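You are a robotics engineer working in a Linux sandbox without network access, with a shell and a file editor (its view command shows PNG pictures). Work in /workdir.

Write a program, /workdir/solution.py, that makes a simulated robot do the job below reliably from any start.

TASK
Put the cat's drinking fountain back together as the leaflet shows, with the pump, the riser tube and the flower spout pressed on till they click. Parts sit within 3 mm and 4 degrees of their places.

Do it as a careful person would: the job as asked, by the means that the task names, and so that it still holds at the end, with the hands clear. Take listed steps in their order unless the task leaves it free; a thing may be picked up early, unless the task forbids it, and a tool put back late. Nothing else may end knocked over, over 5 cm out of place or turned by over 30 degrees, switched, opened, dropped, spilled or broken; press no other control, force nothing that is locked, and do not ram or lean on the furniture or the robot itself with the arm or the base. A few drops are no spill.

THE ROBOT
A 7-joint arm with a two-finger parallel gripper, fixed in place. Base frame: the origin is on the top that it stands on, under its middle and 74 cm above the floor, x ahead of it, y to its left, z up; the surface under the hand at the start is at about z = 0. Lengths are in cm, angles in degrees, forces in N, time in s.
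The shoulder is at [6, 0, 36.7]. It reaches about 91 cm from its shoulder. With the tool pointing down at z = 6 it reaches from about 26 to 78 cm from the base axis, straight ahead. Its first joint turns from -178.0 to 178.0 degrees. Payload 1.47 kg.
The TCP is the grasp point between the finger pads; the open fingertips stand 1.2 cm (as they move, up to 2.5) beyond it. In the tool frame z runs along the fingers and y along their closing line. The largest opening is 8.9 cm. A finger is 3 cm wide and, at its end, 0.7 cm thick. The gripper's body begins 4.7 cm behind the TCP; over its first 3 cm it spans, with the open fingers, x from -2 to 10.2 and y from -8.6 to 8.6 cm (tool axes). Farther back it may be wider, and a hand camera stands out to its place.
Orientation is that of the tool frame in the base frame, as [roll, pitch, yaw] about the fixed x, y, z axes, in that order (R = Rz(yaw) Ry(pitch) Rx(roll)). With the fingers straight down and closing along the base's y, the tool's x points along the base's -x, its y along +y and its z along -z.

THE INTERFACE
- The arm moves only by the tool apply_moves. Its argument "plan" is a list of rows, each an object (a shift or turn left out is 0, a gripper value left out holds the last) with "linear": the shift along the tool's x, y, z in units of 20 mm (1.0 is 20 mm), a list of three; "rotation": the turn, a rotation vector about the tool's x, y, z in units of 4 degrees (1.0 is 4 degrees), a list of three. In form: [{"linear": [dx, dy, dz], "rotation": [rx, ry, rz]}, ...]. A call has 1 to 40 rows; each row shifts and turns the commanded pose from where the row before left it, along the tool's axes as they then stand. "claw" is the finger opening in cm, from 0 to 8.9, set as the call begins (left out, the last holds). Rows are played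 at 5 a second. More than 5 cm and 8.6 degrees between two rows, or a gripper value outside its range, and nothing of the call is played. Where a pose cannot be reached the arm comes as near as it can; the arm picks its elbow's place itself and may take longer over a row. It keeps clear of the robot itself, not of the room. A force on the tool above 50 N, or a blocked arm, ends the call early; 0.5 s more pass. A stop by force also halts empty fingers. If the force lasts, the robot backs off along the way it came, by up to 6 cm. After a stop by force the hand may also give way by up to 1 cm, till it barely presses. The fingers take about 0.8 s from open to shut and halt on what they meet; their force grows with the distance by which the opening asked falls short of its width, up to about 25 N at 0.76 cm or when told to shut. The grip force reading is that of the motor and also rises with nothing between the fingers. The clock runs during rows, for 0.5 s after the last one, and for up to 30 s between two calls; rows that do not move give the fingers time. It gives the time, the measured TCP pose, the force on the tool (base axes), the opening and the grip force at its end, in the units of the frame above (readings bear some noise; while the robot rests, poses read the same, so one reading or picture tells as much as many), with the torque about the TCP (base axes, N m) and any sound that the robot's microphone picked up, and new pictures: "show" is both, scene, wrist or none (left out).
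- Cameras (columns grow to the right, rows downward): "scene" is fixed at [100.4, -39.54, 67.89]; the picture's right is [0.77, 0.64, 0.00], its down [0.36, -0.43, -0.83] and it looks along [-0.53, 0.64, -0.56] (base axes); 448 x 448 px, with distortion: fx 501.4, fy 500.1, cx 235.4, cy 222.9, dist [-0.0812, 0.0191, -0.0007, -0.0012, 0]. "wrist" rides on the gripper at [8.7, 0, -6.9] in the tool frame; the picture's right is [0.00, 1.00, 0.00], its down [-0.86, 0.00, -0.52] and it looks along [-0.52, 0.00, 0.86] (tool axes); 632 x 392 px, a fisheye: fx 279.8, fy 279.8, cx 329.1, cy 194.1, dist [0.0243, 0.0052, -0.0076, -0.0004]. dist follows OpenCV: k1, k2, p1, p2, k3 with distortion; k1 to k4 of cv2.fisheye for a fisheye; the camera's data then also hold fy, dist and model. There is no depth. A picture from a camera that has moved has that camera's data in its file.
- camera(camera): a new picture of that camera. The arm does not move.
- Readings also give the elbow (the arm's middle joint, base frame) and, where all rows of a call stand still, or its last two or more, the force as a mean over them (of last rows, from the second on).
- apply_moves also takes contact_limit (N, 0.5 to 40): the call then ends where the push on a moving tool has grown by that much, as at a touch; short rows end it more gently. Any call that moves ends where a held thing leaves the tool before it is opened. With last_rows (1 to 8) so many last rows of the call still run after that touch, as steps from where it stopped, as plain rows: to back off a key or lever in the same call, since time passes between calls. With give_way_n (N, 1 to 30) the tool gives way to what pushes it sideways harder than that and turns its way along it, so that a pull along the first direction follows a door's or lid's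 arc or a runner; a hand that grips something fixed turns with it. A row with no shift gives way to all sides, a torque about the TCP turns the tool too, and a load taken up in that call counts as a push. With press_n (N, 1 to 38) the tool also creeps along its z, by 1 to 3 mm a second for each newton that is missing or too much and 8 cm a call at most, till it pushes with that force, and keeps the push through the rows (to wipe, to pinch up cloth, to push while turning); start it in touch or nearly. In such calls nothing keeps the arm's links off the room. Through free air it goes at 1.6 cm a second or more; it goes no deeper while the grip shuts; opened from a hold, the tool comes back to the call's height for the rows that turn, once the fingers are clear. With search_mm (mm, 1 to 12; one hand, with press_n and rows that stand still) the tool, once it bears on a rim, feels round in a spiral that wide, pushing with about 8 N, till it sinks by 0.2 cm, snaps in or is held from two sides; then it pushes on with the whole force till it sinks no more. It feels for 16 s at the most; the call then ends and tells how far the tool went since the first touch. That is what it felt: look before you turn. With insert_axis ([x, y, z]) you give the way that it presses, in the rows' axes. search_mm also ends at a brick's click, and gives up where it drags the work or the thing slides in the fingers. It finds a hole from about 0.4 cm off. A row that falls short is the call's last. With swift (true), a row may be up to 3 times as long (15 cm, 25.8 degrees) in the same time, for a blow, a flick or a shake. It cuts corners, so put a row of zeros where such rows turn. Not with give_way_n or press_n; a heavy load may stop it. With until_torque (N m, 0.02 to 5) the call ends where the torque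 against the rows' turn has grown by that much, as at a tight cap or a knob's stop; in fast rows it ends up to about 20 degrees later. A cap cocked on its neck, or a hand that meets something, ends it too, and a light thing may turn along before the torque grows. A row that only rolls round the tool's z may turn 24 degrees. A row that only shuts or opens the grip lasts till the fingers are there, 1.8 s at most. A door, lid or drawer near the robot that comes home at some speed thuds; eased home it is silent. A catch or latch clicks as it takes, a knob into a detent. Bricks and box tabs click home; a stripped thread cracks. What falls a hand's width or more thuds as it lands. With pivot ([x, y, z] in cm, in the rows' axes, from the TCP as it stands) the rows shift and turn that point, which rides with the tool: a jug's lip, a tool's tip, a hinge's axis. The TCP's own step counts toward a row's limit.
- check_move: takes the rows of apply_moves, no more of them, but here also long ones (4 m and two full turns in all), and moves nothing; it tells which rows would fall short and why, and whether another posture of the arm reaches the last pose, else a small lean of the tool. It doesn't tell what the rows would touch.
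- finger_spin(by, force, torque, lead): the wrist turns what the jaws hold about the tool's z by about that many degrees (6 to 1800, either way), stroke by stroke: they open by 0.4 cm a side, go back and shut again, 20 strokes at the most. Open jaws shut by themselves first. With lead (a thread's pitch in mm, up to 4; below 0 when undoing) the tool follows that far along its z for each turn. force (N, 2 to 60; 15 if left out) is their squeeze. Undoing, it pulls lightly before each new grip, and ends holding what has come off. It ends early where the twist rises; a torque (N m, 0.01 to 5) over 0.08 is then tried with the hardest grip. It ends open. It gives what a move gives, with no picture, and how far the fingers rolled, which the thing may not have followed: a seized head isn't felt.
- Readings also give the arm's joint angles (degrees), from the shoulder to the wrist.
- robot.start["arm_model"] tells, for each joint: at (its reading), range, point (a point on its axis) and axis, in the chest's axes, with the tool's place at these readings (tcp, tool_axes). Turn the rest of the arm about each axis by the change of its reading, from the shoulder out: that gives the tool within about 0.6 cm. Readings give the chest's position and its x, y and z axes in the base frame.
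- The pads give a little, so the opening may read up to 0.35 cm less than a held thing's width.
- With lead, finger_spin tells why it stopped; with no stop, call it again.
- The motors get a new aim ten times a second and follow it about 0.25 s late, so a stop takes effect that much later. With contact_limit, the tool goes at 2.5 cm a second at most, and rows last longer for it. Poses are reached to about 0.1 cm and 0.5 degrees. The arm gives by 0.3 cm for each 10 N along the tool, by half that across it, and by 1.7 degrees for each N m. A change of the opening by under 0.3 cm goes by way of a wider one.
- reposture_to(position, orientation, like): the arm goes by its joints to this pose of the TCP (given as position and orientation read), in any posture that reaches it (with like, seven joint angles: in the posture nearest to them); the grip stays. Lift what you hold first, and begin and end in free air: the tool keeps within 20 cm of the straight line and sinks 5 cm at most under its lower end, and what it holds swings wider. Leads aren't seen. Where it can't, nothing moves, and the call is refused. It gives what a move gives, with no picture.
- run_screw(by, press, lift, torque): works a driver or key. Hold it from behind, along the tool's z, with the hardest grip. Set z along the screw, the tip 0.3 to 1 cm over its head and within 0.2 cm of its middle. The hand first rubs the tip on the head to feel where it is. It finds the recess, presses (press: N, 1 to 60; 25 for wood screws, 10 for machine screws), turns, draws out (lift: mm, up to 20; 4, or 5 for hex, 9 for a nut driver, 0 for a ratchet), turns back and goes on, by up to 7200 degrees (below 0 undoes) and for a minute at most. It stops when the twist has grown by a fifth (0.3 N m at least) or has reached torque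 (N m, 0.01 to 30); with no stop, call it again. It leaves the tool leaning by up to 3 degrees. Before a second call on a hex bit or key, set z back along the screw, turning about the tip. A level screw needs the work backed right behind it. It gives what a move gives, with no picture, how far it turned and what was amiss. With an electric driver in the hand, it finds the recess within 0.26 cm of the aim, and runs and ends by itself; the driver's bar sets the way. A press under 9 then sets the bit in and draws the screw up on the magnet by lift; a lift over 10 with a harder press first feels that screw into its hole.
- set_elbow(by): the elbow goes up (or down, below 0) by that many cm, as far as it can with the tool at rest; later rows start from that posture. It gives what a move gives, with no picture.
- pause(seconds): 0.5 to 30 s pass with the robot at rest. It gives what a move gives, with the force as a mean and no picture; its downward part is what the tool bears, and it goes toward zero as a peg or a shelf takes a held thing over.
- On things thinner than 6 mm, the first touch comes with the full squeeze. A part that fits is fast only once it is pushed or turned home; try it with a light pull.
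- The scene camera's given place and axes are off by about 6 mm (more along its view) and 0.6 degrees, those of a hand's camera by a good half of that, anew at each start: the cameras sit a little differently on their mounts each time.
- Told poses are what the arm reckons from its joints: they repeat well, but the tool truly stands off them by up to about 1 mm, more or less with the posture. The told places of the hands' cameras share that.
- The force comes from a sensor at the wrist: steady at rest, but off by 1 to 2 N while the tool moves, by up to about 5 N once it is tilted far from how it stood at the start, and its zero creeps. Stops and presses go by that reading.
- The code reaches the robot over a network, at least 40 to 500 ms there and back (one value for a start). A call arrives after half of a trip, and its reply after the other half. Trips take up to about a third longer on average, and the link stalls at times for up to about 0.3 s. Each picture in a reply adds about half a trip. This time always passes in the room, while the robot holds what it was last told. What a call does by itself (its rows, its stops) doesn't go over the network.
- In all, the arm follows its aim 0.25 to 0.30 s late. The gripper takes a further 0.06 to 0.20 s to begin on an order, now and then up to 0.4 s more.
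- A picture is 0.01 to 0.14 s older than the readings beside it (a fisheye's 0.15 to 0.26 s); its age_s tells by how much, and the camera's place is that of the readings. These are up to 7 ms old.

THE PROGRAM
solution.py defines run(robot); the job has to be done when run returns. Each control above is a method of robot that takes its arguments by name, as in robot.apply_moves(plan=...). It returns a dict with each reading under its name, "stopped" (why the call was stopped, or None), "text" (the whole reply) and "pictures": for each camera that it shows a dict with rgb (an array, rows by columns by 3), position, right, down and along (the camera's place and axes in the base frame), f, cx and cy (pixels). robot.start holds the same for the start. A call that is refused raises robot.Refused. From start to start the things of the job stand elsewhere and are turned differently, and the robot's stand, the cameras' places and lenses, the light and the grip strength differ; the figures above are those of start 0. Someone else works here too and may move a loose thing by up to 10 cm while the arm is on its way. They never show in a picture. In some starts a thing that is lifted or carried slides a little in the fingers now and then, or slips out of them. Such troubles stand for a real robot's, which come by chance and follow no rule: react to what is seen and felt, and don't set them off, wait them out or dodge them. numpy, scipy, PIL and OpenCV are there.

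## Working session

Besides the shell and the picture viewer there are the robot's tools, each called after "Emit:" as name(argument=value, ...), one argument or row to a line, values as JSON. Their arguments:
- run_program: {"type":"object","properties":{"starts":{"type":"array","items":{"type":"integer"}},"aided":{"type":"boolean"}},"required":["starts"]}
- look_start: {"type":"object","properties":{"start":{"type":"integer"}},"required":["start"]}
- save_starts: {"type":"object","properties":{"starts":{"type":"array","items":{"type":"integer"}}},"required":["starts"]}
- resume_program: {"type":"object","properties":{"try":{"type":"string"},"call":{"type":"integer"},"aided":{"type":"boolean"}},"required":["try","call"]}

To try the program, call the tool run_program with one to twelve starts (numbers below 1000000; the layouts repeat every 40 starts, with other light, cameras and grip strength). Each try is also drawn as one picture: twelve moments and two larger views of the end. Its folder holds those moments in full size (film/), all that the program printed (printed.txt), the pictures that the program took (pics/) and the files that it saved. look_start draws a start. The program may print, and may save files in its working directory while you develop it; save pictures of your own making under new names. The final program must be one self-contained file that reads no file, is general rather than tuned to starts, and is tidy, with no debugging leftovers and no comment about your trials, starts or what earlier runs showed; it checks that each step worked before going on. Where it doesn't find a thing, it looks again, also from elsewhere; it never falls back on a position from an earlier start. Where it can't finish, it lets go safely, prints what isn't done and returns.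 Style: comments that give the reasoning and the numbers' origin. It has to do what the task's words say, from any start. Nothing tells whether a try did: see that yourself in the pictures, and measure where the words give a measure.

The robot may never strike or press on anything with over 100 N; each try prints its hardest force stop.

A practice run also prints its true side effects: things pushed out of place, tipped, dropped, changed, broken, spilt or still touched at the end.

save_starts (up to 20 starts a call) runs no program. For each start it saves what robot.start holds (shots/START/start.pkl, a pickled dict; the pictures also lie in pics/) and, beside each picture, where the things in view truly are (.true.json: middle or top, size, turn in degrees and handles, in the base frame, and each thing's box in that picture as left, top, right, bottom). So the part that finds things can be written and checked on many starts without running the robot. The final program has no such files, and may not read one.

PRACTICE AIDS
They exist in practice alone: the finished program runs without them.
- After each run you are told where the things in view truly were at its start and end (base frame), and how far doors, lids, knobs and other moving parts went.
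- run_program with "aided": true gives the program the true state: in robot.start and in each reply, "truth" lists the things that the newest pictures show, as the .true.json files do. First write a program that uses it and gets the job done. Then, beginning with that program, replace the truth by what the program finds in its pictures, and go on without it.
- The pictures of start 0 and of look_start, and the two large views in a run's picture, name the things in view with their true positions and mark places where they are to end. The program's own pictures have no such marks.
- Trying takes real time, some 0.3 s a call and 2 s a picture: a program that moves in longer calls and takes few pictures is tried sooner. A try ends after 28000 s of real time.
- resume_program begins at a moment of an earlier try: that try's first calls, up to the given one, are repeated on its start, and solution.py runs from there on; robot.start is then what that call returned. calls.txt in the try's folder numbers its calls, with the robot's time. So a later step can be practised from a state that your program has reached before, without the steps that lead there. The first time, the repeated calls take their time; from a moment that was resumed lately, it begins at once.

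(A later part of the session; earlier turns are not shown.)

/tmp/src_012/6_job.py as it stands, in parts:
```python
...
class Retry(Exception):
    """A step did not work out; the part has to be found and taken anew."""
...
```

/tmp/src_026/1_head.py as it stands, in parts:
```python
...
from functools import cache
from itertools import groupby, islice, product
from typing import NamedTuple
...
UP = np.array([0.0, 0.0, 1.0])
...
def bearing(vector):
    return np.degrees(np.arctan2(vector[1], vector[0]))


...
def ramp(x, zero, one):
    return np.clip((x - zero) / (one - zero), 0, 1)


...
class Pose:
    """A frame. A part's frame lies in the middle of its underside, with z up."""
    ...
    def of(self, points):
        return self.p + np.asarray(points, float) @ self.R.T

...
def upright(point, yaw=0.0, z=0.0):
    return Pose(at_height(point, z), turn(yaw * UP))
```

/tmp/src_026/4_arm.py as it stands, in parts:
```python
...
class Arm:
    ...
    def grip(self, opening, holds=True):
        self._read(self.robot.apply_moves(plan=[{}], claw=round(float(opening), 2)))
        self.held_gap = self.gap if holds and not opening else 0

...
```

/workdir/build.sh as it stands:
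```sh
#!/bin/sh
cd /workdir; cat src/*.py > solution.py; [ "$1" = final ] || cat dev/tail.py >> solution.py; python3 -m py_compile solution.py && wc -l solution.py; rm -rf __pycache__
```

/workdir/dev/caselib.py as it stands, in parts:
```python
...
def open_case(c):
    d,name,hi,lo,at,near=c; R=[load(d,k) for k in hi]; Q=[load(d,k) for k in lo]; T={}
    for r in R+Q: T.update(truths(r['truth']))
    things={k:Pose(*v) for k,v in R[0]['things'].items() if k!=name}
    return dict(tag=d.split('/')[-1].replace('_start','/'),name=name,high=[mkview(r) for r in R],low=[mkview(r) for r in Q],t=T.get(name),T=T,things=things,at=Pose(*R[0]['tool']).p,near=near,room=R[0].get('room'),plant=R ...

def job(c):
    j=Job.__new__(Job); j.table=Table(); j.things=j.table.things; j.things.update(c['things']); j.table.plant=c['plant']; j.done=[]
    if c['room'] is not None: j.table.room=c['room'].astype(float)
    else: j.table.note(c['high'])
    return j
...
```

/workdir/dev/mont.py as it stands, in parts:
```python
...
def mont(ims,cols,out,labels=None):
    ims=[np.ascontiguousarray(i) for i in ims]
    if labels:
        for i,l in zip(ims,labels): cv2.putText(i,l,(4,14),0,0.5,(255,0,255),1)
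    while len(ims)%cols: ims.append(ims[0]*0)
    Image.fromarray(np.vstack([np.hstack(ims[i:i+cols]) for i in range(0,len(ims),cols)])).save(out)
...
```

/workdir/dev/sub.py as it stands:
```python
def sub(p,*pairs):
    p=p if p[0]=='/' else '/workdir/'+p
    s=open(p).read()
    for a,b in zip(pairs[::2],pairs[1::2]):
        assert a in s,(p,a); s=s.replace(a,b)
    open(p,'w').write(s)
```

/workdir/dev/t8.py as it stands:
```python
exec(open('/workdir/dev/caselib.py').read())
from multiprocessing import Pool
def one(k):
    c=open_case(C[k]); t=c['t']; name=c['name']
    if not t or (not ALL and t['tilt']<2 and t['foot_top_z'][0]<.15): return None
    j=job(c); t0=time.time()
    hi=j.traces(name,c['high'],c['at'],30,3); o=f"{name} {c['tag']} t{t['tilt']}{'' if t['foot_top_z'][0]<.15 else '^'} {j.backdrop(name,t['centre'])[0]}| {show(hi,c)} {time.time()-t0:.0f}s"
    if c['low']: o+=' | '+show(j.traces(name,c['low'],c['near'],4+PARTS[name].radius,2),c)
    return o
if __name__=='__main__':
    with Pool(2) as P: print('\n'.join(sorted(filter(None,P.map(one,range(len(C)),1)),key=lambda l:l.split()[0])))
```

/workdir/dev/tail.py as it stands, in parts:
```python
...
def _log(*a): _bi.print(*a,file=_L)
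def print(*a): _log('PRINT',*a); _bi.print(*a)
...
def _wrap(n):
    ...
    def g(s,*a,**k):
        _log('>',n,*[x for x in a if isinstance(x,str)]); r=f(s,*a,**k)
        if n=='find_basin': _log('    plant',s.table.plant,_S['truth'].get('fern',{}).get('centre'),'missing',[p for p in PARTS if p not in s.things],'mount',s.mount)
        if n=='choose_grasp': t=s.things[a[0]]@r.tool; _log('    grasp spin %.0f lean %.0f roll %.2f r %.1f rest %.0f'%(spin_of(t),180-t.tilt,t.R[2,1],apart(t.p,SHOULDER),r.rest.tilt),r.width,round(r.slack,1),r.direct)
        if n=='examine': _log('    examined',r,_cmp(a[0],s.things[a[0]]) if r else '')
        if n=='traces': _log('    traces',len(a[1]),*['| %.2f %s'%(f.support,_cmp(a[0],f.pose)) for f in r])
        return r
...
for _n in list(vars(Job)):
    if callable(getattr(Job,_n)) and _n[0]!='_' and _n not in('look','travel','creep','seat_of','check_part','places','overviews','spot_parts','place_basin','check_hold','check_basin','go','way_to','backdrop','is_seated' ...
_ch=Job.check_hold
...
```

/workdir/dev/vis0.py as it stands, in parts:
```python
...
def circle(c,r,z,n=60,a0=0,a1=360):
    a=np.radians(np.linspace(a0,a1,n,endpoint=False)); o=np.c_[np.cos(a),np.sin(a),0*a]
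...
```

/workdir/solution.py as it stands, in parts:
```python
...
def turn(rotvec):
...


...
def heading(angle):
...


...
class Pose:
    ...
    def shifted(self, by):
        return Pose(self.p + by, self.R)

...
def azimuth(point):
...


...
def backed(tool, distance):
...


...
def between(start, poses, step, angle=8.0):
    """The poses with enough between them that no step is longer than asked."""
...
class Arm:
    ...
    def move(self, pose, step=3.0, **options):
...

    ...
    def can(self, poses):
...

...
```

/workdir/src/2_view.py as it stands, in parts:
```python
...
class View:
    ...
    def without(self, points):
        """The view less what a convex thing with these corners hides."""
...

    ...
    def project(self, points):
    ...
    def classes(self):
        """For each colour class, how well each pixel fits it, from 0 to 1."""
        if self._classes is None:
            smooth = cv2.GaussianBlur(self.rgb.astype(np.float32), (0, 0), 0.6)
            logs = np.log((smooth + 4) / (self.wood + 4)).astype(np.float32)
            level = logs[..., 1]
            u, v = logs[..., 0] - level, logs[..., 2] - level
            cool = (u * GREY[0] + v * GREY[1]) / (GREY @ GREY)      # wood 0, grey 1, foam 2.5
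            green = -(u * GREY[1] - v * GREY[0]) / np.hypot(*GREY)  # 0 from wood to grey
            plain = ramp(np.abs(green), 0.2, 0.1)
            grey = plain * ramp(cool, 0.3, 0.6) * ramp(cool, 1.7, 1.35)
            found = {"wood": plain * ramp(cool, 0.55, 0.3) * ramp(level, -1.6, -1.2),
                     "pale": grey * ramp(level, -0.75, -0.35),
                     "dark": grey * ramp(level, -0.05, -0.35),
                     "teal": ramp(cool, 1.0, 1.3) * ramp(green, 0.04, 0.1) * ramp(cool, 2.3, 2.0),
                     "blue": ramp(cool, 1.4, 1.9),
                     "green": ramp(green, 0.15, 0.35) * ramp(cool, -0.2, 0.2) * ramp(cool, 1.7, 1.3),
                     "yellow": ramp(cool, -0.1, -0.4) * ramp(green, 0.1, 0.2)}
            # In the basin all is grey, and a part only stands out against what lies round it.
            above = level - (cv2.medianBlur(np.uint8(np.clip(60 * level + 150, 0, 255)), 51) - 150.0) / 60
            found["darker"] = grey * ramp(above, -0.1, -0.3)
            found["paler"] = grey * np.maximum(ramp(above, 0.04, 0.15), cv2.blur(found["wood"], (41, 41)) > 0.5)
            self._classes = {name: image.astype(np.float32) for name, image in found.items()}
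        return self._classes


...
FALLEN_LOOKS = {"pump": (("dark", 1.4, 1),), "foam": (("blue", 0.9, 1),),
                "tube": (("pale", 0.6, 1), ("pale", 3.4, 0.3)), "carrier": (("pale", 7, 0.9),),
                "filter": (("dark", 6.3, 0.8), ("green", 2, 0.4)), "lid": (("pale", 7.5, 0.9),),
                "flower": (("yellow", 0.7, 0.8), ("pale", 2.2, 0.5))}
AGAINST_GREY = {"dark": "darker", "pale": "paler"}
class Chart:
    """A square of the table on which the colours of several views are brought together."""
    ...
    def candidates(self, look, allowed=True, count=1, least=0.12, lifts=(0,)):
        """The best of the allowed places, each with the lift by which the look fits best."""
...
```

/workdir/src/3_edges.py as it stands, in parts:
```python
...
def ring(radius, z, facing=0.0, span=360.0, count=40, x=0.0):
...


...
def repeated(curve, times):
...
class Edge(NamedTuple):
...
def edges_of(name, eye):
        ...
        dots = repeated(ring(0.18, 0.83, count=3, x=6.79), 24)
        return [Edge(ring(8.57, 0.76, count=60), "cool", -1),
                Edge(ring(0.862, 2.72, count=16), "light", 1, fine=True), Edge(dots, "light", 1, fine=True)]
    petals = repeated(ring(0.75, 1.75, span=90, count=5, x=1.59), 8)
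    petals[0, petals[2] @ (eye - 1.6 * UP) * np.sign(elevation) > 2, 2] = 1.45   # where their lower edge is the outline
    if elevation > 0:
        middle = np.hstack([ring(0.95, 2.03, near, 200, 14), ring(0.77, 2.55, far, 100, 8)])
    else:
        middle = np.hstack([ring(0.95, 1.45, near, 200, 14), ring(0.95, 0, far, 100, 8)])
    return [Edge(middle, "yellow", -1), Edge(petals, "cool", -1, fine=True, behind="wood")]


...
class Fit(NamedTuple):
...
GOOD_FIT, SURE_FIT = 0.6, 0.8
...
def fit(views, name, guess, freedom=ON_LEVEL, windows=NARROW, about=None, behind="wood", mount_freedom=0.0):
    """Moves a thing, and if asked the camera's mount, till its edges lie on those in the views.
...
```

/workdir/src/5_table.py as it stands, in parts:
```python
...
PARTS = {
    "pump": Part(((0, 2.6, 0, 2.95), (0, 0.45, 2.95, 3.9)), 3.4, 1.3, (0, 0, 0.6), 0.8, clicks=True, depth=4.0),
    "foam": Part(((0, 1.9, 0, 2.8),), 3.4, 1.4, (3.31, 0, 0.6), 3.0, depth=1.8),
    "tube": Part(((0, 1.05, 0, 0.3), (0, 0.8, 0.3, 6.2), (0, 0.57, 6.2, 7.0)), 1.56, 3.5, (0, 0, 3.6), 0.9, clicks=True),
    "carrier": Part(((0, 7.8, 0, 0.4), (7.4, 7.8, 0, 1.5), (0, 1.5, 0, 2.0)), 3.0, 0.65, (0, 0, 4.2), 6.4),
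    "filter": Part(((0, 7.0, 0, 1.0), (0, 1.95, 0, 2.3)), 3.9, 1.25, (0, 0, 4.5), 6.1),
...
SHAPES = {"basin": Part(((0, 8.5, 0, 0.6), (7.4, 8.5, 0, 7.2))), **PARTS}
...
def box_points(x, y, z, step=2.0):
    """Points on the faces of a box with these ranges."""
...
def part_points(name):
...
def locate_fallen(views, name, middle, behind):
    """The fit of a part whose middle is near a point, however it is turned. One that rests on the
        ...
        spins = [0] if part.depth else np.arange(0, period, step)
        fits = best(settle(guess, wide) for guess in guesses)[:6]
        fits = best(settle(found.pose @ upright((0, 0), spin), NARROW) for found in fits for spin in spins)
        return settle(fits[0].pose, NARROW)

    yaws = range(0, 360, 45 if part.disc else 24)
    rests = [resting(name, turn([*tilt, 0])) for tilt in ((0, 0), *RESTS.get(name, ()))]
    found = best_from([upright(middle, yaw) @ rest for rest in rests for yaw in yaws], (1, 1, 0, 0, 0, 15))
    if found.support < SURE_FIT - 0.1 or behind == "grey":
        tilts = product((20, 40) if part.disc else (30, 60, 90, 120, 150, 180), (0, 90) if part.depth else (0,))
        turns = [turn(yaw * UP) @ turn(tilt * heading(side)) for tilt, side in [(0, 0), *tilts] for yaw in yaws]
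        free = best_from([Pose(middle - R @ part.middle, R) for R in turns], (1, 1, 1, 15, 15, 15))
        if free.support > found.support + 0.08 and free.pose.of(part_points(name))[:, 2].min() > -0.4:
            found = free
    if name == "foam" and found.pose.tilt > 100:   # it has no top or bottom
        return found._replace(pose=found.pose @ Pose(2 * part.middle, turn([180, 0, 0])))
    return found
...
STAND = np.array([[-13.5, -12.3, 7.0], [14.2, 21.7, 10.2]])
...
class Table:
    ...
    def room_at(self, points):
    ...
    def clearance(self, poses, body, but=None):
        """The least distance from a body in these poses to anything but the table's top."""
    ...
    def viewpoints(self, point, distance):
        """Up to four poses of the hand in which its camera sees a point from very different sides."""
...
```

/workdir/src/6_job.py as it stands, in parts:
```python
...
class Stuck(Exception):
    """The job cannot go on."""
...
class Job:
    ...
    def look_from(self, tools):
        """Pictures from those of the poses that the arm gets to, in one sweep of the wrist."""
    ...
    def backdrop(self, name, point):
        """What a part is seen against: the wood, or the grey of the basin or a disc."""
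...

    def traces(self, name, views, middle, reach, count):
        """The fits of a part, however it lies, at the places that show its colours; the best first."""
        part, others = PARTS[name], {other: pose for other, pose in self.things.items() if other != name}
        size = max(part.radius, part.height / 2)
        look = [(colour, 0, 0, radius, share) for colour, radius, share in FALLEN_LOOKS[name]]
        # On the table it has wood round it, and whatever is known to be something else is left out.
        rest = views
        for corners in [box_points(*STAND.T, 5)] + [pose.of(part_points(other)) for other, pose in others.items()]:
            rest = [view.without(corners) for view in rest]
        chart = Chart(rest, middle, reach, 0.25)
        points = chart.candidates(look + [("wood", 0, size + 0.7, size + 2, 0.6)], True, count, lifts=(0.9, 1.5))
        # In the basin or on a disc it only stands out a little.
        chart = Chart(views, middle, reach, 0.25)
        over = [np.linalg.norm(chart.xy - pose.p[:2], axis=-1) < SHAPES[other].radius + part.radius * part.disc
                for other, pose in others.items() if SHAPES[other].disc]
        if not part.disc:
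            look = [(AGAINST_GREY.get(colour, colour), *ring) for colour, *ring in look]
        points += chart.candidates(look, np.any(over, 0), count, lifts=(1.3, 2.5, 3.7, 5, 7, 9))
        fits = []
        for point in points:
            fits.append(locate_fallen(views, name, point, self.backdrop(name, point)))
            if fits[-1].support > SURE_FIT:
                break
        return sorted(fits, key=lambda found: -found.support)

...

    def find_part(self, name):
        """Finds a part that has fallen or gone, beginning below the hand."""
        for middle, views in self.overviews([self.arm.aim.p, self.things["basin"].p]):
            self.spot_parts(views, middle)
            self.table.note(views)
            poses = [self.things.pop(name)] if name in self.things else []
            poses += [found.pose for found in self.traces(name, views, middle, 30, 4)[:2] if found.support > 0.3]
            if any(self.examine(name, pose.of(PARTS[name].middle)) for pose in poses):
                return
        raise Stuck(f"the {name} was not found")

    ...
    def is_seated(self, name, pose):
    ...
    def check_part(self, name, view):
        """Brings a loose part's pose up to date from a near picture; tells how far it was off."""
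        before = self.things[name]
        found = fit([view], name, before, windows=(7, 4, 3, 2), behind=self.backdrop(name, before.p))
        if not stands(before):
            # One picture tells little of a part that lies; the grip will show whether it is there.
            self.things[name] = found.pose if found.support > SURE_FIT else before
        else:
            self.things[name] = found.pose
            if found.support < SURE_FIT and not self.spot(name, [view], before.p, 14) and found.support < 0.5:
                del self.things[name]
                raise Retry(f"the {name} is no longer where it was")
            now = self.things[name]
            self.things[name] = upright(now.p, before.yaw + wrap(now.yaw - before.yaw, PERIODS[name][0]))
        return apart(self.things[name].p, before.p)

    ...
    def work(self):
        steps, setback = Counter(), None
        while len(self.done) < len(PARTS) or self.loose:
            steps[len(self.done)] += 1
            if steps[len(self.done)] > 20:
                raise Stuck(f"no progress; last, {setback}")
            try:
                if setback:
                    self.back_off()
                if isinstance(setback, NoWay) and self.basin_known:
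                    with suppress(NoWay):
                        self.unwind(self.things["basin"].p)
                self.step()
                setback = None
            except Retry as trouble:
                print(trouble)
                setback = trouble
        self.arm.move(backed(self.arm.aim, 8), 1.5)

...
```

View /tmp/m.png

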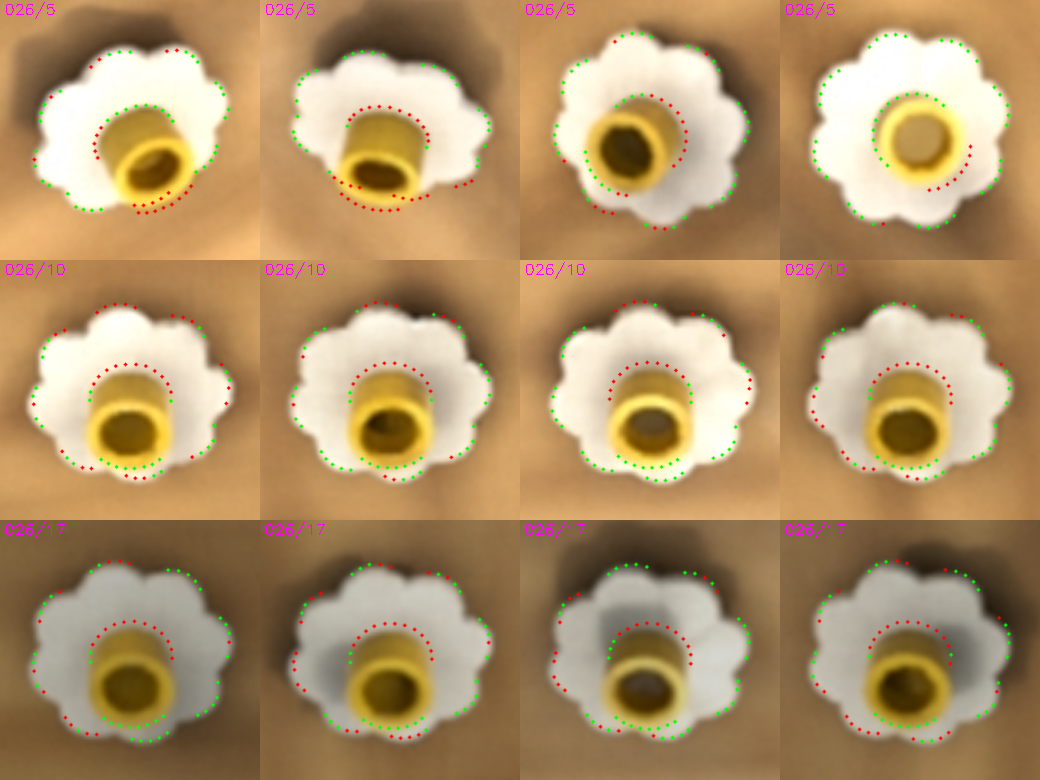

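```bash
cd /workdir; export OMP_NUM_THREADS=1; cat > /tmp/t10.py <<'EOF'
import sys; sys.argv+=['flower']
exec(open('/workdir/dev/caselib.py').read())
D=[]
for c in C:
    if not c[3]: continue
    c=open_case(c)
    if c['t']['tilt']>100: D.append((c,locate_fallen(c['high']+c['low'],'flower',np.array(c['t']['centre']),'wood').pose))
P=dict(r1=.95,z1=1.45,r0=.95,z0=0,hi=1.75,lo=1.45)
def edges_of(name,eye):
    near, far = bearing(eye), bearing(eye) + 180
    petals = repeated(ring(0.75, P['hi'], span=90, count=5, x=1.59), 8)
    petals[0, -petals[2] @ (eye - 1.6 * UP) > 2, 2] = P['lo']
    middle = np.hstack([ring(P['r1'], P['z1'], near, 200, 14), ring(P['r0'], P['z0'], far, 100, 8)])
    return [Edge(middle, "yellow", -1), Edge(petals, "cool", -1, fine=True, behind="wood")]
def sc():
    return np.mean([fit(c['low'],'flower',p,(1,1,0,0,0,15),(3,2),Pose(p.of(PARTS['flower'].middle))).support for c,p in D])
b=sc(); print(b)
for it in range(3):
    for k in P:
        for d in (.2,-.2,.1,-.1,.04,-.04):
            o=P[k]; P[k]=o+d; s=sc()
            if s>b+.003: b=s
            else: P[k]=o
    print(round(b,3),{k:round(v,2) for k,v in P.items()})
EOF
python3 /tmp/t10.py
```

```text
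0.598118265469869
0.816 {'r1': 0.81, 'z1': 1.39, 'r0': 0.91, 'z0': 0, 'hi': 1.65, 'lo': 1.35}
0.816 {'r1': 0.81, 'z1': 1.39, 'r0': 0.91, 'z0': 0, 'hi': 1.65, 'lo': 1.35}
0.816 {'r1': 0.81, 'z1': 1.39, 'r0': 0.91, 'z0': 0, 'hi': 1.65, 'lo': 1.35}
```

```bash
cd /workdir; export OMP_NUM_THREADS=1; python3 - <<'EOF'
import sys; sys.path.insert(0,'dev')
from sub import sub
sub('src/3_edges.py','''        middle = np.hstack([ring(0.95, 1.45, near, 200, 14), ring(0.95, 0, far, 100, 8)])
''','''        middle = np.hstack([ring(0.82, 1.38, near, 200, 14), ring(0.91, 0, far, 100, 8)])
        petals[0] -= 0.1 * UP   # their round rim shows lower from below
''')
sub('src/6_job.py','''        points = chart.candidates(look + [("wood", 0, size + 0.7, size + 2, 0.6)], True, count, lifts=(0.9, 1.5))''',
'''        points = chart.candidates(look + [("wood", 0, size + 0.7, size + 2, 0.6)], self.table.room_at(chart.xy) > 0,
                                  count, lifts=(0.9, 1.5))''')
EOF
cat > /tmp/t11.py <<'EOF'
exec(open('/workdir/dev/caselib.py').read())
ims=[];L=[]
for c in C:
    c=open_case(c); j=job(c); n=c['name']; pts=[]
    def locate_fallen(v,n,p,b): pts.append(p); return Fit(upright(p),0,0)
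    j.traces(n,c['high'],c['at'],30,3); print(c['tag'],c['t']['centre'],np.array(pts).tolist().__repr__()[:0],*pts)
    for v in c['high'][:2]:
        im=v.rgb.copy()
        for k,p in enumerate(pts): cv2.putText(im,str(k),tuple(int(a) for a in v.project(p)),0,.5,(255,0,0),2)
        cv2.circle(im,tuple(int(a) for a in v.project(np.array(c['t']['centre']))),8,(0,255,0),1)
        ims.append(im); L.append(c['tag'])
mont(ims,2,'/tmp/m.png',L)
EOF
python3 /tmp/t11.py tube 016/5 016/7
```

```text
016/5 [59.3, -19.3, 0.9]  [ 83.68 -44.1    1.5 ] [ 40.33 -45.74   1.5 ] [ 30.35 -46.68   1.5 ] [40.36 -0.84  1.3 ] [47.4  -6.35  7.  ] [33.68 -8.09  7.  ]
016/7 [68.5, -8.4, 0.9]  [88.69 14.77  1.5 ] [68.32 -8.57  0.9 ] [61.9  14.78  0.9 ] [ 33.17 -17.08   3.7 ] [ 36.58 -14.45   2.5 ] [ 42.12 -16.17   9.  ]
```

View /tmp/m.png

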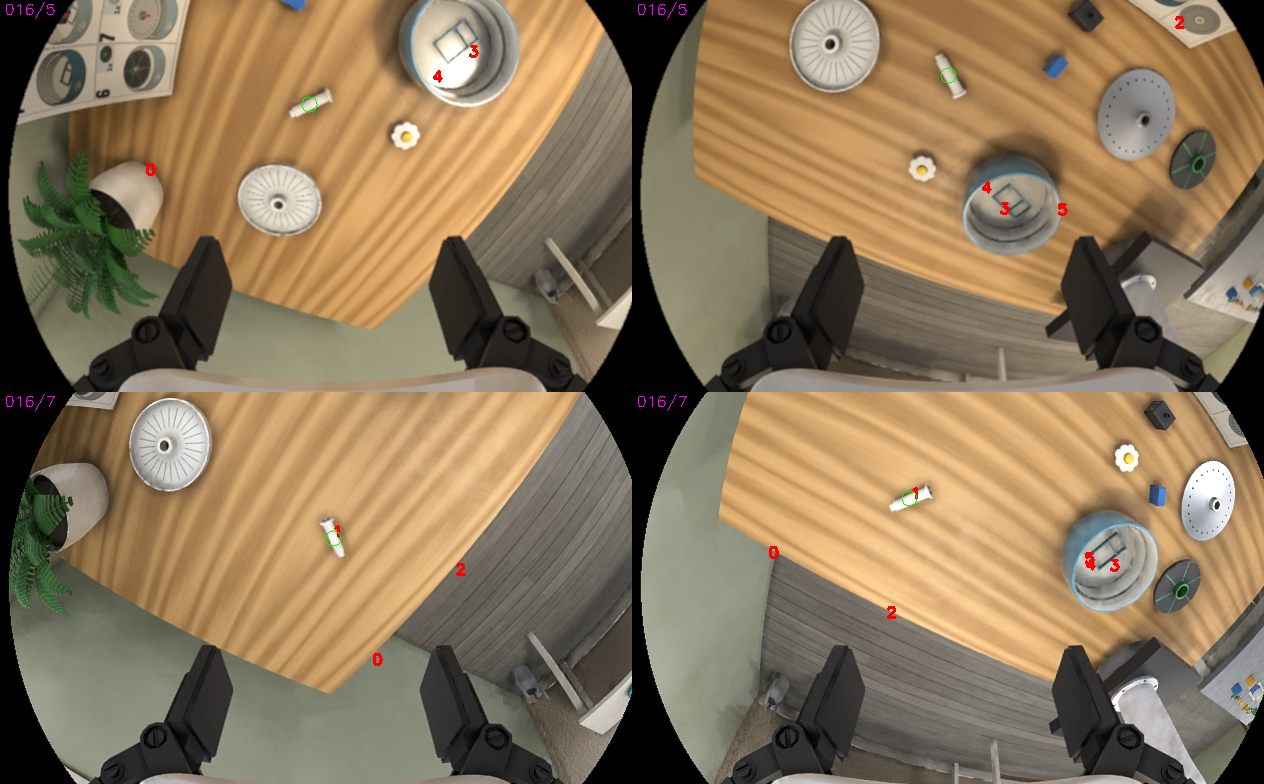

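```bash
cd /workdir; export OMP_NUM_THREADS=1; python3 - <<'EOF'
import sys; sys.path.insert(0,'dev')
from sub import sub
sub('src/6_job.py','''        points = chart.candidates(look + [("wood", 0, size + 0.7, size + 2, 0.6)], self.table.room_at(chart.xy) > 0,
                                  count, lifts=(0.9, 1.5))''','''        wood = [("wood", 0, size + out, size + out + 1, 0.9) for out in (0.5, 1.5, 2.5)]
        points = chart.candidates(look + wood, self.table.room_at(chart.xy) > 0, count, lifts=(0.9, 1.5))''')
EOF
cat > /tmp/t12.py <<'EOF'
exec(open('/workdir/dev/caselib.py').read())
o={}
for c in C:
    c=open_case(c); j=job(c); n=c['name']; t=c['t']
    if not t: continue
    r=''
    for V,m,reach,cnt in((c['high'],c['at'],30,3),(c['low'],c['near'],4+PARTS[n].radius,2)):
        if not V: continue
        pts=[]
        def locate_fallen(v,n,p,b): pts.append(p); return Fit(upright(p),0,0)
        j.traces(n,V,m,reach,cnt); e=[np.linalg.norm(p-t['centre']) for p in pts]
        k=int(np.argmin(e)) if e else 0; r+='%d/%d:%.1f '%(k,len(e),e[k] if e else 99)
    o.setdefault(n,[]).append(c['tag'][1:]+('^' if t['foot_top_z'][0]>.15 else '')+' '+r)
for n in o: print(n,'|'.join(o[n]))
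EOF
time python3 /tmp/t12.py
```

```text
tube 16/2 0/6:2.6 |16/4 1/5:19.0 |16/5 0/6:0.3 |16/6^ 5/6:23.9 |16/7 0/6:0.2 |16/10^ 4/6:26.2 |16/11^ 5/6:5.7 |16/12^ 3/6:26.3 |26/1 0/5:2.6 0/1:2.7 |26/2 0/6:1.6 1/2:2.1 |26/4 0/6:0.4 0/2:2.7 |26/5 0/6:2.6 0/1:2.1 |26/6 0/6:2.6 0/3:2.7 |26/7 4/6:20.1 0/1:2.7 |26/10 0/6:2.6 0/1:2.1 |26/11 0/6:2.6 0/2:2.7 |26/12 0/6:2.6 0/3:2.3 |26/14 2/6:2.6 0/2:2.1 |26/16 0/4:2.6 0/1:2.1 |26/17 2/6:31.4 0/1:2.1 
flower 16/2 0/1:0.2 |16/4^ 0/1:0.5 |16/5 0/1:0.1 |16/6^ 0/1:0.5 |16/7 0/1:0.1 |16/10 0/1:0.7 |16/11 0/1:0.2 |16/12^ 0/1:0.5 |26/1 0/1:0.7 0/1:0.6 |26/2 0/1:0.1 0/1:0.2 |26/4 0/1:0.9 0/2:0.7 |26/5 0/1:0.4 0/1:0.1 |26/6 0/1:0.1 0/2:0.1 |26/7 0/1:0.1 0/1:0.1 |26/10 0/1:0.1 0/1:0.1 |26/11 0/1:0.2 0/1:0.1 |26/12 0/1:0.9 0/1:0.7 |26/14 0/1:0.2 0/1:0.2 |26/16 0/1:0.2 0/1:0.1 |26/17 0/1:0.1 0/1:0.2 
pump 16/2^ 3/6:2.7 |16/4^ 3/6:0.7 |16/5 0/6:0.5 |16/6^ 3/6:0.5 |16/7^ 3/6:1.8 |16/10^ 3/6:1.9 |16/12 0/5:0.4 |26/1 0/6:0.5 0/1:0.5 |26/2 0/6:0.8 0/1:0.8 |26/4 0/6:0.7 0/3:0.8 |26/5 0/6:0.5 0/2:0.6 |26/6 0/6:0.5 0/1:0.3 |26/7 0/5:0.5 0/1:0.5 |26/10 0/6:0.5 0/1:0.5 |26/11 0/6:0.5 0/1:0.5 |26/12 0/6:0.5 0/1:0.5 |26/14 0/6:0.5 0/1:0.5 |26/16 0/5:1.1 0/4:0.5 |26/17 0/6:1.1 0/1:0.5 
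foam 16/2^ 0/1:0.2 |16/4 0/2:0.2 |16/5 0/1:0.1 |16/6 0/1:0.3 |16/7 0/2:0.2 |16/10 0/1:0.2 |16/11 0/2:0.1 |16/12 0/2:0.2 |26/1 0/2:0.1 0/1:0.2 |26/2 0/1:0.2 0/1:0.2 |26/4 0/3:0.5 0/2:0.7 |26/5 0/1:0.1 0/1:0.1 |26/6 0/1:0.1 0/1:0.2 |26/7 0/1:0.1 0/1:0.1 |26/10 0/1:0.1 0/1:0.1 |26/11 0/3:0.3 0/1:0.2 |26/12 0/1:0.2 0/1:0.6 |26/14 0/3:0.2 0/1:0.1 |26/16 0/1:0.2 0/1:0.2 |26/17 0/1:0.1 0/1:0.1 
filter 16/4 0/1:0.3 |16/5 0/4:0.1 |16/6^ 0/3:3.4 |16/7^ 0/3:2.0 |16/10 0/5:0.1 |16/11 0/6:0.5 |16/12^ 3/6:0.6 |26/2 0/5:0.4 0/4:0.4 |26/7 0/4:0.3 0/3:0.3 |26/10 0/3:0.3 0/2:0.3 |26/12 0/3:0.3 0/2:0.3 
lid 26/1 0/6:0.1 0/4:0.4 |26/14 0/6:0.3 0/4:0.7 |26/16 0/6:0.2 0/4:0.5 |26/17 0/6:0.6 0/3:0.7 
carrier 26/4 0/6:0.5 0/2:0.5 |26/5 0/6:0.6 0/2:0.5 |26/6 0/6:0.6 0/2:0.5 |26/11 0/6:0.5 0/2:0.5 
real	1m3.165s
user	1m0.575s
sys	0m2.059s
```

```bash
cd /workdir; export OMP_NUM_THREADS=1; python3 - <<'EOF'
import sys; sys.path.insert(0,'dev')
from sub import sub
sub('src/2_view.py','''            found["darker"] = grey * ramp(above, -0.1, -0.3)
            found["paler"] = grey * np.maximum(ramp(above, 0.04, 0.15), cv2.blur(found["wood"], (41, 41)) > 0.5)
''','''            found.update(darker=grey * ramp(above, -0.1, -0.3), paler=grey * ramp(above, 0.02, 0.12))
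''')
s=open('src/6_job.py').read()
i=s.index('    def traces'); j=s.index('    def find_part')
s=s[:i]+'''    def traces(self, name, views, middle, reach):
        """The points that show a part's colours, however it lies: on the table, then on other things."""
        part, others = PARTS[name], {other: pose for other, pose in self.things.items() if other != name}
        look = [(colour, 0, 0, radius, share) for colour, radius, share in FALLEN_LOOKS[name]]
        # On the table it has wood all round it, once all that is known to be something else is left out.
        bare = views
        for corners in [box_points(*STAND.T, 5)] + [pose.of(part_points(other)) for other, pose in others.items()]:
            bare = [view.without(corners) for view in bare]
        size = max(part.radius, part.height / 2)
        wood = [("wood", 0, size + out, size + out + 1, 0.9) for out in (0.5, 1.5, 2.5)]
        chart = Chart(bare, middle, reach, 0.25)
        yield from chart.candidates(look + wood, self.table.room_at(chart.xy) > 0, 2, lifts=(0.9, 1.5))
        chart = Chart(views, middle, reach, 0.25)
        if not part.disc:
            look = [(AGAINST_GREY.get(colour, colour), *ring) for colour, *ring in look]
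        for other, pose in others.items():
            if SHAPES[other].disc or part.disc:
                away, top = np.linalg.norm(chart.xy - pose.p[:2], axis=-1), pose.p[2] + SHAPES[other].height
                allowed = away < SHAPES[other].radius + (part.radius if part.disc else -1)
                yield from chart.candidates(look, allowed, 3 if other == "basin" else 1, lifts=np.arange(1.3, top + 2.5, 1.2))

    def best_fits(self, name, views, points):
        """The fits of a fallen part at such points, the best first; a sure one ends the search."""
        fits = []
        for point in points:
            fits.append(locate_fallen(views, name, point, self.backdrop(name, point)))
            if fits[-1].support > SURE_FIT:
                break
        return sorted(fits, key=lambda found: -found.support)

    def examine(self, name, point):
        """Looks closely from several sides at what may be a part; notes it and tells if it is one."""
        part = PARTS[name]
        self.arm.grip(8.9)
        views = self.look_from(self.table.viewpoints(point, 19 + part.radius))
        if not views:
            return False
        found = self.best_fits(name, views, chain([point], self.traces(name, views, point, 6 + part.radius)))[0]
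        if found.support < 0.5:
            return False
        self.things[name] = found.pose
        if self.is_seated(name, found.pose):
            self.done.append(name)
        return True

'''+s[j:]
open('src/6_job.py','w').write(s)
sub('src/6_job.py','''            poses += [found.pose for found in self.traces(name, views, middle, 30, 4)[:2] if found.support > 0.3]
''','''            if not poses:
                fits = self.best_fits(name, views, self.traces(name, views, middle, 30))
                poses = [found.pose for found in fits[:3] if found.support > 0.3]
''','and found.support < 0.5:\n                del','and found.support < 0.3:\n                del')
sub('src/1_head.py','import groupby','import chain, groupby')
sub('dev/t8.py',"hi=j.traces(name,c['high'],c['at'],30,3)","hi=j.best_fits(name,c['high'],j.traces(name,c['high'],c['at'],30))",
"j.traces(name,c['low'],c['near'],4+PARTS[name].radius,2)","j.best_fits(name,c['low'],chain([c['near']],j.traces(name,c['low'],c['near'],6+PARTS[name].radius)))")
sub('dev/tail.py',"if n=='traces': _log('    traces',len(a[1])","if n=='best_fits': _log('    traces',len(a[1])","'lift_clear','look_round')","'lift_clear','look_round','traces')")
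EOF
time python3 dev/t8.py all > /tmp/t8.txt; grep -E "\^|t[1-9]" /tmp/t8.txt | cut -c1-130; echo; grep -vE "\^| t[1-9]" /tmp/t8.txt | awk '{printf "%s %s %s %s; ", substr($1,1,2), substr($2,2), $5, ($0 ~ /s \|/ ? gensub(/.*s \| ([^ ]*).*/,"\\1",1) : "")}' 2>/dev/null || grep -vE "\^| t[1-9]" /tmp/t8.txt | cut -c1-90
```

```text
filter 016/5 t3 w| 0.77/e0.5/0 0.77/e0.5/0 0.77/e0.5/0 16s
filter 016/6 t14^ g| 0.37/e2.7/12 0.30/e1.3/9 0.20/e3.5/0 12s
filter 016/7 t16^ g| 0.88/e0.2/16 4s
filter 016/10 t4 w| 0.78/e0.5/0 0.78/e0.5/0 0.78/e0.5/0 7s
filter 016/11 t6 w| 0.84/e0.1/7 5s
filter 016/12 t0^ g| 0.92/e0.1/1 0.12/e7.4/0 0.08/e8.0/0 13s
flower 016/4 t0^ g| 1.00/e0.3/30 2s
flower 016/6 t177^ g| 1.00/e0.9/8 2s
flower 016/7 t158 w| 0.93/e0.2/158 1s
flower 016/10 t45 w| 0.90/e0.2/45 1s
flower 016/12 t179^ g| 0.91/e0.5/8 2s
flower 026/1 t45 w| 0.80/e0.0/45 1s | 0.82/e0.1/45
flower 026/4 t45 w| 0.77/e0.2/45 2s | 0.83/e0.1/45
flower 026/5 t158 w| 0.93/e0.2/158 1s | 0.89/e0.1/157
flower 026/10 t180 w| 0.99/e0.1/180 1s | 0.90/e0.1/180
flower 026/12 t45 w| 0.85/e0.1/45 1s | 0.83/e0.0/45
flower 026/17 t180 w| 0.91/e0.1/180 1s | 0.89/e0.1/180
foam 016/2 t28^ g| 0.90/e0.2/24 3s
foam 016/7 t90 w| 0.92/e0.1/90 1s
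foam 016/10 t90 w| 0.91/e0.0/90 1s
foam 016/11 t90 w| 0.83/e0.1/90 1s
foam 026/4 t90 w| 0.89/e0.1/90 1s | 0.94/e0.1/90
foam 026/11 t90 w| 0.95/e0.0/90 1s | 0.97/e0.0/90
pump 016/2 t7^ g| 0.51/e24.0/0 0.43/e40.3/144 0.42/e2.6/0 38s
pump 016/4 t20^ g| 0.66/e0.1/21 0.47/e30.7/144 0.45/e3.5/148 34s
pump 016/6 t0^ w| 0.90/e0.8/179 0.43/e9.5/144 0.39/e7.2/90 19s
pump 016/7 t15^ g| 0.64/e1.4/143 0.46/e28.4/148 0.46/e6.5/137 34s
pump 016/10 t13^ g| 0.54/e24.1/148 0.45/e6.9/90 0.43/e1.4/144 33s
pump 016/12 t147 w| 0.95/e0.1/144 1s
pump 026/4 t90 w| 0.71/e0.1/90 0.55/e23.4/108 0.53/e19.6/144 30s | 0.72/e0.1/89 0.72/e0.1/90 0.72/e0.1/90
pump 026/6 t90 w| 0.88/e0.1/90 2s | 0.76/e0.1/90 0.76/e0.1/90
tube 016/4 t93 g| 0.69/e1.0/111 0.50/e4.4/37 0.49/e40.4/93 13s
tube 016/5 t93 w| 0.98/e0.2/93 1s
tube 016/6 t0^ g| 0.60/e29.4/93 0.53/e8.3/142 0.52/e28.1/93 13s
tube 016/7 t93 w| 1.00/e0.1/93 1s
tube 016/10 t0^ g| 0.50/e12.5/146 0.48/e30.0/93 0.47/e31.3/93 13s
tube 016/11 t99^ g| 0.64/e20.8/7 0.59/e1.4/80 0.49/e32.2/0 13s
tube 016/12 t91^ g| 0.89/e0.8/108 0.38/e6.3/93 0.32/e28.1/93 8s
tube 026/2 t93 w| 0.88/e0.2/93 1s | 0.87/e0.2/92 0.70/e0.1/93
tube 026/4 t93 w| 0.83/e0.1/93 1s | 0.70/e0.1/93 0.70/e0.1/93 0.26/e2.2/93

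ca 26/4 0.99/e0.2/0 0.79/e0.1/0; ca 26/5 0.91/e0.3/0 0.95/e0.2/0; ca 26/6 0.90/e0.2/0 0.85/e0.1/0; ca 26/11 0.92/e0.1/0 0.91/e0.1/0; fi 16/4 1.00/e0.1/0 ; fi 26/2 1.00/e0.3/0 0.99/e0.2/0; fi 26/7 1.00/e0.1/0 1.00/e0.1/0; fi 26/10 0.99/e0.1/0 1.00/e0.1/0; fi 26/12 1.00/e0.2/0 1.00/e0.1/0; fl 16/2 0.93/e0.2/0 ; fl 16/5 0.94/e0.1/0 ; fl 16/11 0.94/e0.1/0 ; fl 26/2 0.91/e0.1/0 0.88/e0.1/0; fl 26/6 0.98/e0.2/0 0.92/e0.1/0; fl 26/7 0.98/e0.1/0 0.99/e0.1/0; fl 26/11 0.95/e0.1/0 0.95/e0.1/0; fl 26/14 1.00/e0.1/0 0.98/e0.1/0; fl 26/16 1.00/e0.1/0 0.95/e0.1/0; fo 16/4 0.88/e0.0/0 ; fo 16/5 0.82/e0.1/0 ; fo 16/6 0.75/e0.2/0 ; fo 16/12 0.96/e0.1/0 ; fo 26/1 0.82/e0.1/0 0.94/e0.1/0; fo 26/2 0.82/e0.1/0 0.83/e0.0/0; fo 26/5 0.86/e0.1/0 0.99/e0.1/0; fo 26/6 0.80/e0.4/3 1.00/e0.0/0; fo 26/7 0.77/e0.1/0 1.00/e0.1/0; fo 26/10 0.80/e0.0/0 0.94/e0.0/0; fo 26/12 1.00/e0.1/0 0.88/e0.1/0; fo 26/14 0.92/e0.1/0 1.00/e0.1/0; fo 26/16 0.89/e0.2/0 0.91/e0.1/0; fo 26/17 0.92/e0.1/0 0.74/e0.1/0; li 26/1 1.00/e0.1/0 0.99/e0.1/0; li 26/14 1.00/e0.1/0 1.00/e0.1/0; li 26/16 1.00/e0.2/0 0.99/e0.1/0; li 26/17 0.99/e0.2/0 0.97/e0.1/0; pu 16/5 0.91/e0.1/0 ; pu 26/1 0.85/e0.1/0 0.78/e0.1/0; pu 26/2 0.91/e0.2/0 0.76/e0.1/0; pu 26/5 0.90/e0.1/0 0.87/e0.1/0; pu 26/7 0.77/e0.1/0 0.92/e0.1/0; pu 26/10 0.90/e0.1/0 0.95/e0.1/0; pu 26/11 0.87/e0.1/0 0.88/e0.1/0; pu 26/12 0.87/e0.1/0 0.91/e0.1/0; pu 26/14 0.88/e0.1/0 0.97/e0.1/0; pu 26/16 0.76/e0.1/0 0.80/e0.1/0; pu 26/17 0.83/e0.1/0 0.82/e0.1/0; tu 16/2 0.65/e0.1/0 ; tu 26/1 0.82/e34.8/35 0.86/e0.1/0; tu 26/5 0.73/e0.1/0 0.95/e0.0/0; tu 26/6 0.75/e0.1/0 0.80/e0.1/0; tu 26/7 0.53/e36.2/104 0.99/e0.1/0; tu 26/10 0.78/e0.0/0 0.95/e0.0/0; tu 26/11 0.74/e35.0/0 0.93/e0.1/0; tu 26/12 0.80/e0.1/0 0.96/e0.0/0; tu 26/14 0.58/e32.2/93 0.94/e0.1/0; tu 26/16 0.83/e0.1/0 0.97/e0.0/0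; tu 26/17 0.58/e40.9/93 0.89/e0.0/0; 
real	5m38.372s
user	11m5.811s
sys	0m1.686s
```

```bash
cd /workdir; python3 - <<'EOF'
import sys; sys.path.insert(0,'dev')
from sub import sub
sub('src/5_table.py','found.support < SURE_FIT - 0.1 or','found.support < SURE_FIT or')
sub('src/6_job.py','''        steps, setback = Counter(), None
        while len(self.done) < len(PARTS) or self.loose:
            steps[len(self.done)] += 1
            if steps[len(self.done)] > 20:
                raise Stuck(f"no progress; last, {setback}")''','''        steps, setback = Counter(), None
        while len(self.done) < len(PARTS) or self.loose:
            steps[len(self.done)] += 1
            if steps[len(self.done)] > 20:
                raise Stuck("the same step failed again and again")''')
open('dev/inject2.py','w').write('''# appended after the tail: tips parts over as it drops them
_go=Job.go; _dropped=set(); _rng=[None]
def _g(s,poses):
    import inspect
    if _rng[0] is None: _rng[0]=np.random.default_rng(int(abs(s.arm.pose.p.sum())*100)+_SEED)
    if s.held and poses and s.held not in _dropped and inspect.stack()[2].function=='put_in':
        _dropped.add(s.held); rng=_rng[0]
        if rng.random()<_P.get(s.held,0):
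            arm=s.arm; arm.move(arm.aim.shifted(rng.uniform(3,7)*UP)); a=arm.aim
            t=[Pose(a.p,turn(rng.uniform(48,60)*heading(azimuth(a.p)+d))@a.R) for d in (-90,-45,-135,0,180,90)]
            t=[q for q in t if s.table.clearance([q],s.body)>1 and arm.can(between(a,[q],3))]
            if t:
                arm.move(t[0]); arm.held_gap=0; arm.grip(min(arm.gap+2,8.9)); arm.move(backed(arm.aim,3)); arm.move(Pose(arm.aim.p+3*UP,a.R)); arm.grip(0,holds=False)
                _log('DROP',s.held,arm.pose.p); raise Retry('injected tip of the '+s.held)
    return _go(s,poses)
Job.go=_g
''')
open('dev/mk2.sh','w').write('#!/bin/sh\ncd /workdir; ./build.sh; echo "_SEED=$1; _P=$2" >> solution.py; cat dev/inject2.py >> solution.py\n')
EOF
chmod +x dev/mk2.sh; dev/mk2.sh 1 "dict(pump=1,foam=1,tube=1,flower=1)"
```

```text
1591 solution.py
```

Emit:
run_program(
  starts=[28,29,31],
  aided=true,
)

```text
start 28: the program ran to its end; ended at 1726 s after 1046 calls; force stops 0; side effects: none; picture: runs/027_start28/film.png
truly, at the start (base frame, cm): fountain basin middle [41.9, 32.2, 3.6], turned -1.0 degrees; foam block middle [16.0, 37.7, 1.4], turned 16.0 degrees; filter carrier middle [39.8, 58.7, 1.0], turned -79.0 degrees; carbon filter middle [23.3, 0.8, 1.2], turned -97.0 degrees; steel drinking lid middle [42.4, 12.0, 1.4], turned 1.0 degrees; cordless pump middle [24.7, 25.0, 2.0], turned 3.0 degrees; riser tube middle [30.0, 38.1, 3.5], turned -159.0 degrees; flower spout middle [20.8, 45.1, 1.4], turned -9.0 degrees
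truly, at the end (base frame, cm): fountain basin middle [41.8, 32.2, 3.6], turned -1.0 degrees; steel drinking lid middle [41.9, 32.3, 8.1], turned 119.0 degrees; flower spout middle [41.8, 32.2, 11.2], turned -136.0 degrees; leaflet middle [65.3, 26.9, 13.3], turned -90.0 degrees
injected tip of the pump
injected tip of the foam
injected tip of the tube
injected tip of the flower
Stopped: a joint has come loose and does not click again. Not in place: none. A joint is open.

start 29: the program ran to its end; ended at 867 s after 931 calls; force stops 0; side effects: none; picture: runs/027_start29/film.png
truly, at the start (base frame, cm): fountain basin middle [42.6, -7.8, 3.6], turned 8.0 degrees; foam block middle [18.7, -11.7, 1.4], turned 83.0 degrees; filter carrier middle [70.0, -10.9, 1.0], turned 155.0 degrees; carbon filter middle [0.1, -19.1, 1.2], turned -179.0 degrees; steel drinking lid middle [21.8, -24.3, 1.4], turned -176.0 degrees; cordless pump middle [35.2, -27.6, 2.0], turned 144.0 degrees; riser tube middle [46.3, -34.3, 3.5], turned -176.0 degrees; flower spout middle [44.3, -25.2, 1.4], turned -168.0 degrees; leaflet middle [45.1, -49.4, 13.3], turned -175.0 degrees
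truly, at the end (base frame, cm): fountain basin middle [42.6, -7.8, 3.6], turned 8.0 degrees; foam block middle [45.9, -7.2, 2.0], turned 8.0 degrees; filter carrier middle [70.0, -10.9, 1.0], turned 155.0 degrees; carbon filter middle [0.1, -19.1, 1.2], turned -179.0 degrees; steel drinking lid middle [21.8, -24.3, 1.4], turned -176.0 degrees; cordless pump middle [42.6, -7.8, 2.6], turned -171.0 degrees; riser tube middle [64.4, -26.5, 3.5], turned 15.0 degrees; flower spout middle [44.3, -25.2, 1.4], turned -168.0 degrees; leaflet middle [45.1, -49.4, 13.3], turned -175.0 degrees; fern middle [84.0, -41.0, 17.0], turned -50.0 degrees
injected tip of the pump
injected tip of the foam
injected tip of the tube
Stopped: the same step failed again and again. Not in place: tube, carrier, filter, lid, flower.

start 31: the program ran to its end; ended at 1064 s after 806 calls; force stops 0; side effects: none; picture: runs/027_start31/film.png
truly, at the start (base frame, cm): fountain basin middle [41.6, -33.8, 3.6], turned 176.0 degrees; foam block middle [54.8, -35.2, 1.4], turned -98.0 degrees; filter carrier middle [74.7, -30.3, 1.0], turned -171.0 degrees; carbon filter middle [-1.1, -30.9, 1.2], turned 167.0 degrees; steel drinking lid middle [20.2, -38.0, 1.4], turned -175.0 degrees; cordless pump middle [32.8, -20.4, 2.0], turned -52.0 degrees; riser tube middle [29.9, -12.7, 3.5], turned -101.0 degrees; flower spout middle [48.6, -12.8, 1.4], turned -93.0 degrees; leaflet middle [38.6, -63.0, 13.3], turned 173.0 degrees
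truly, at the end (base frame, cm): fountain basin middle [41.6, -33.8, 3.6], turned 176.0 degrees; steel drinking lid middle [41.7, -33.8, 8.1], turned 176.0 degrees; flower spout middle [41.6, -33.8, 11.2], turned -139.0 degrees; leaflet middle [38.6, -63.0, 13.3], turned 173.0 degrees
injected tip of the pump
the arm stopped on its way: out of reach
the hand met something on its way to the foam
injected tip of the foam
injected tip of the tube
injected tip of the flower
```

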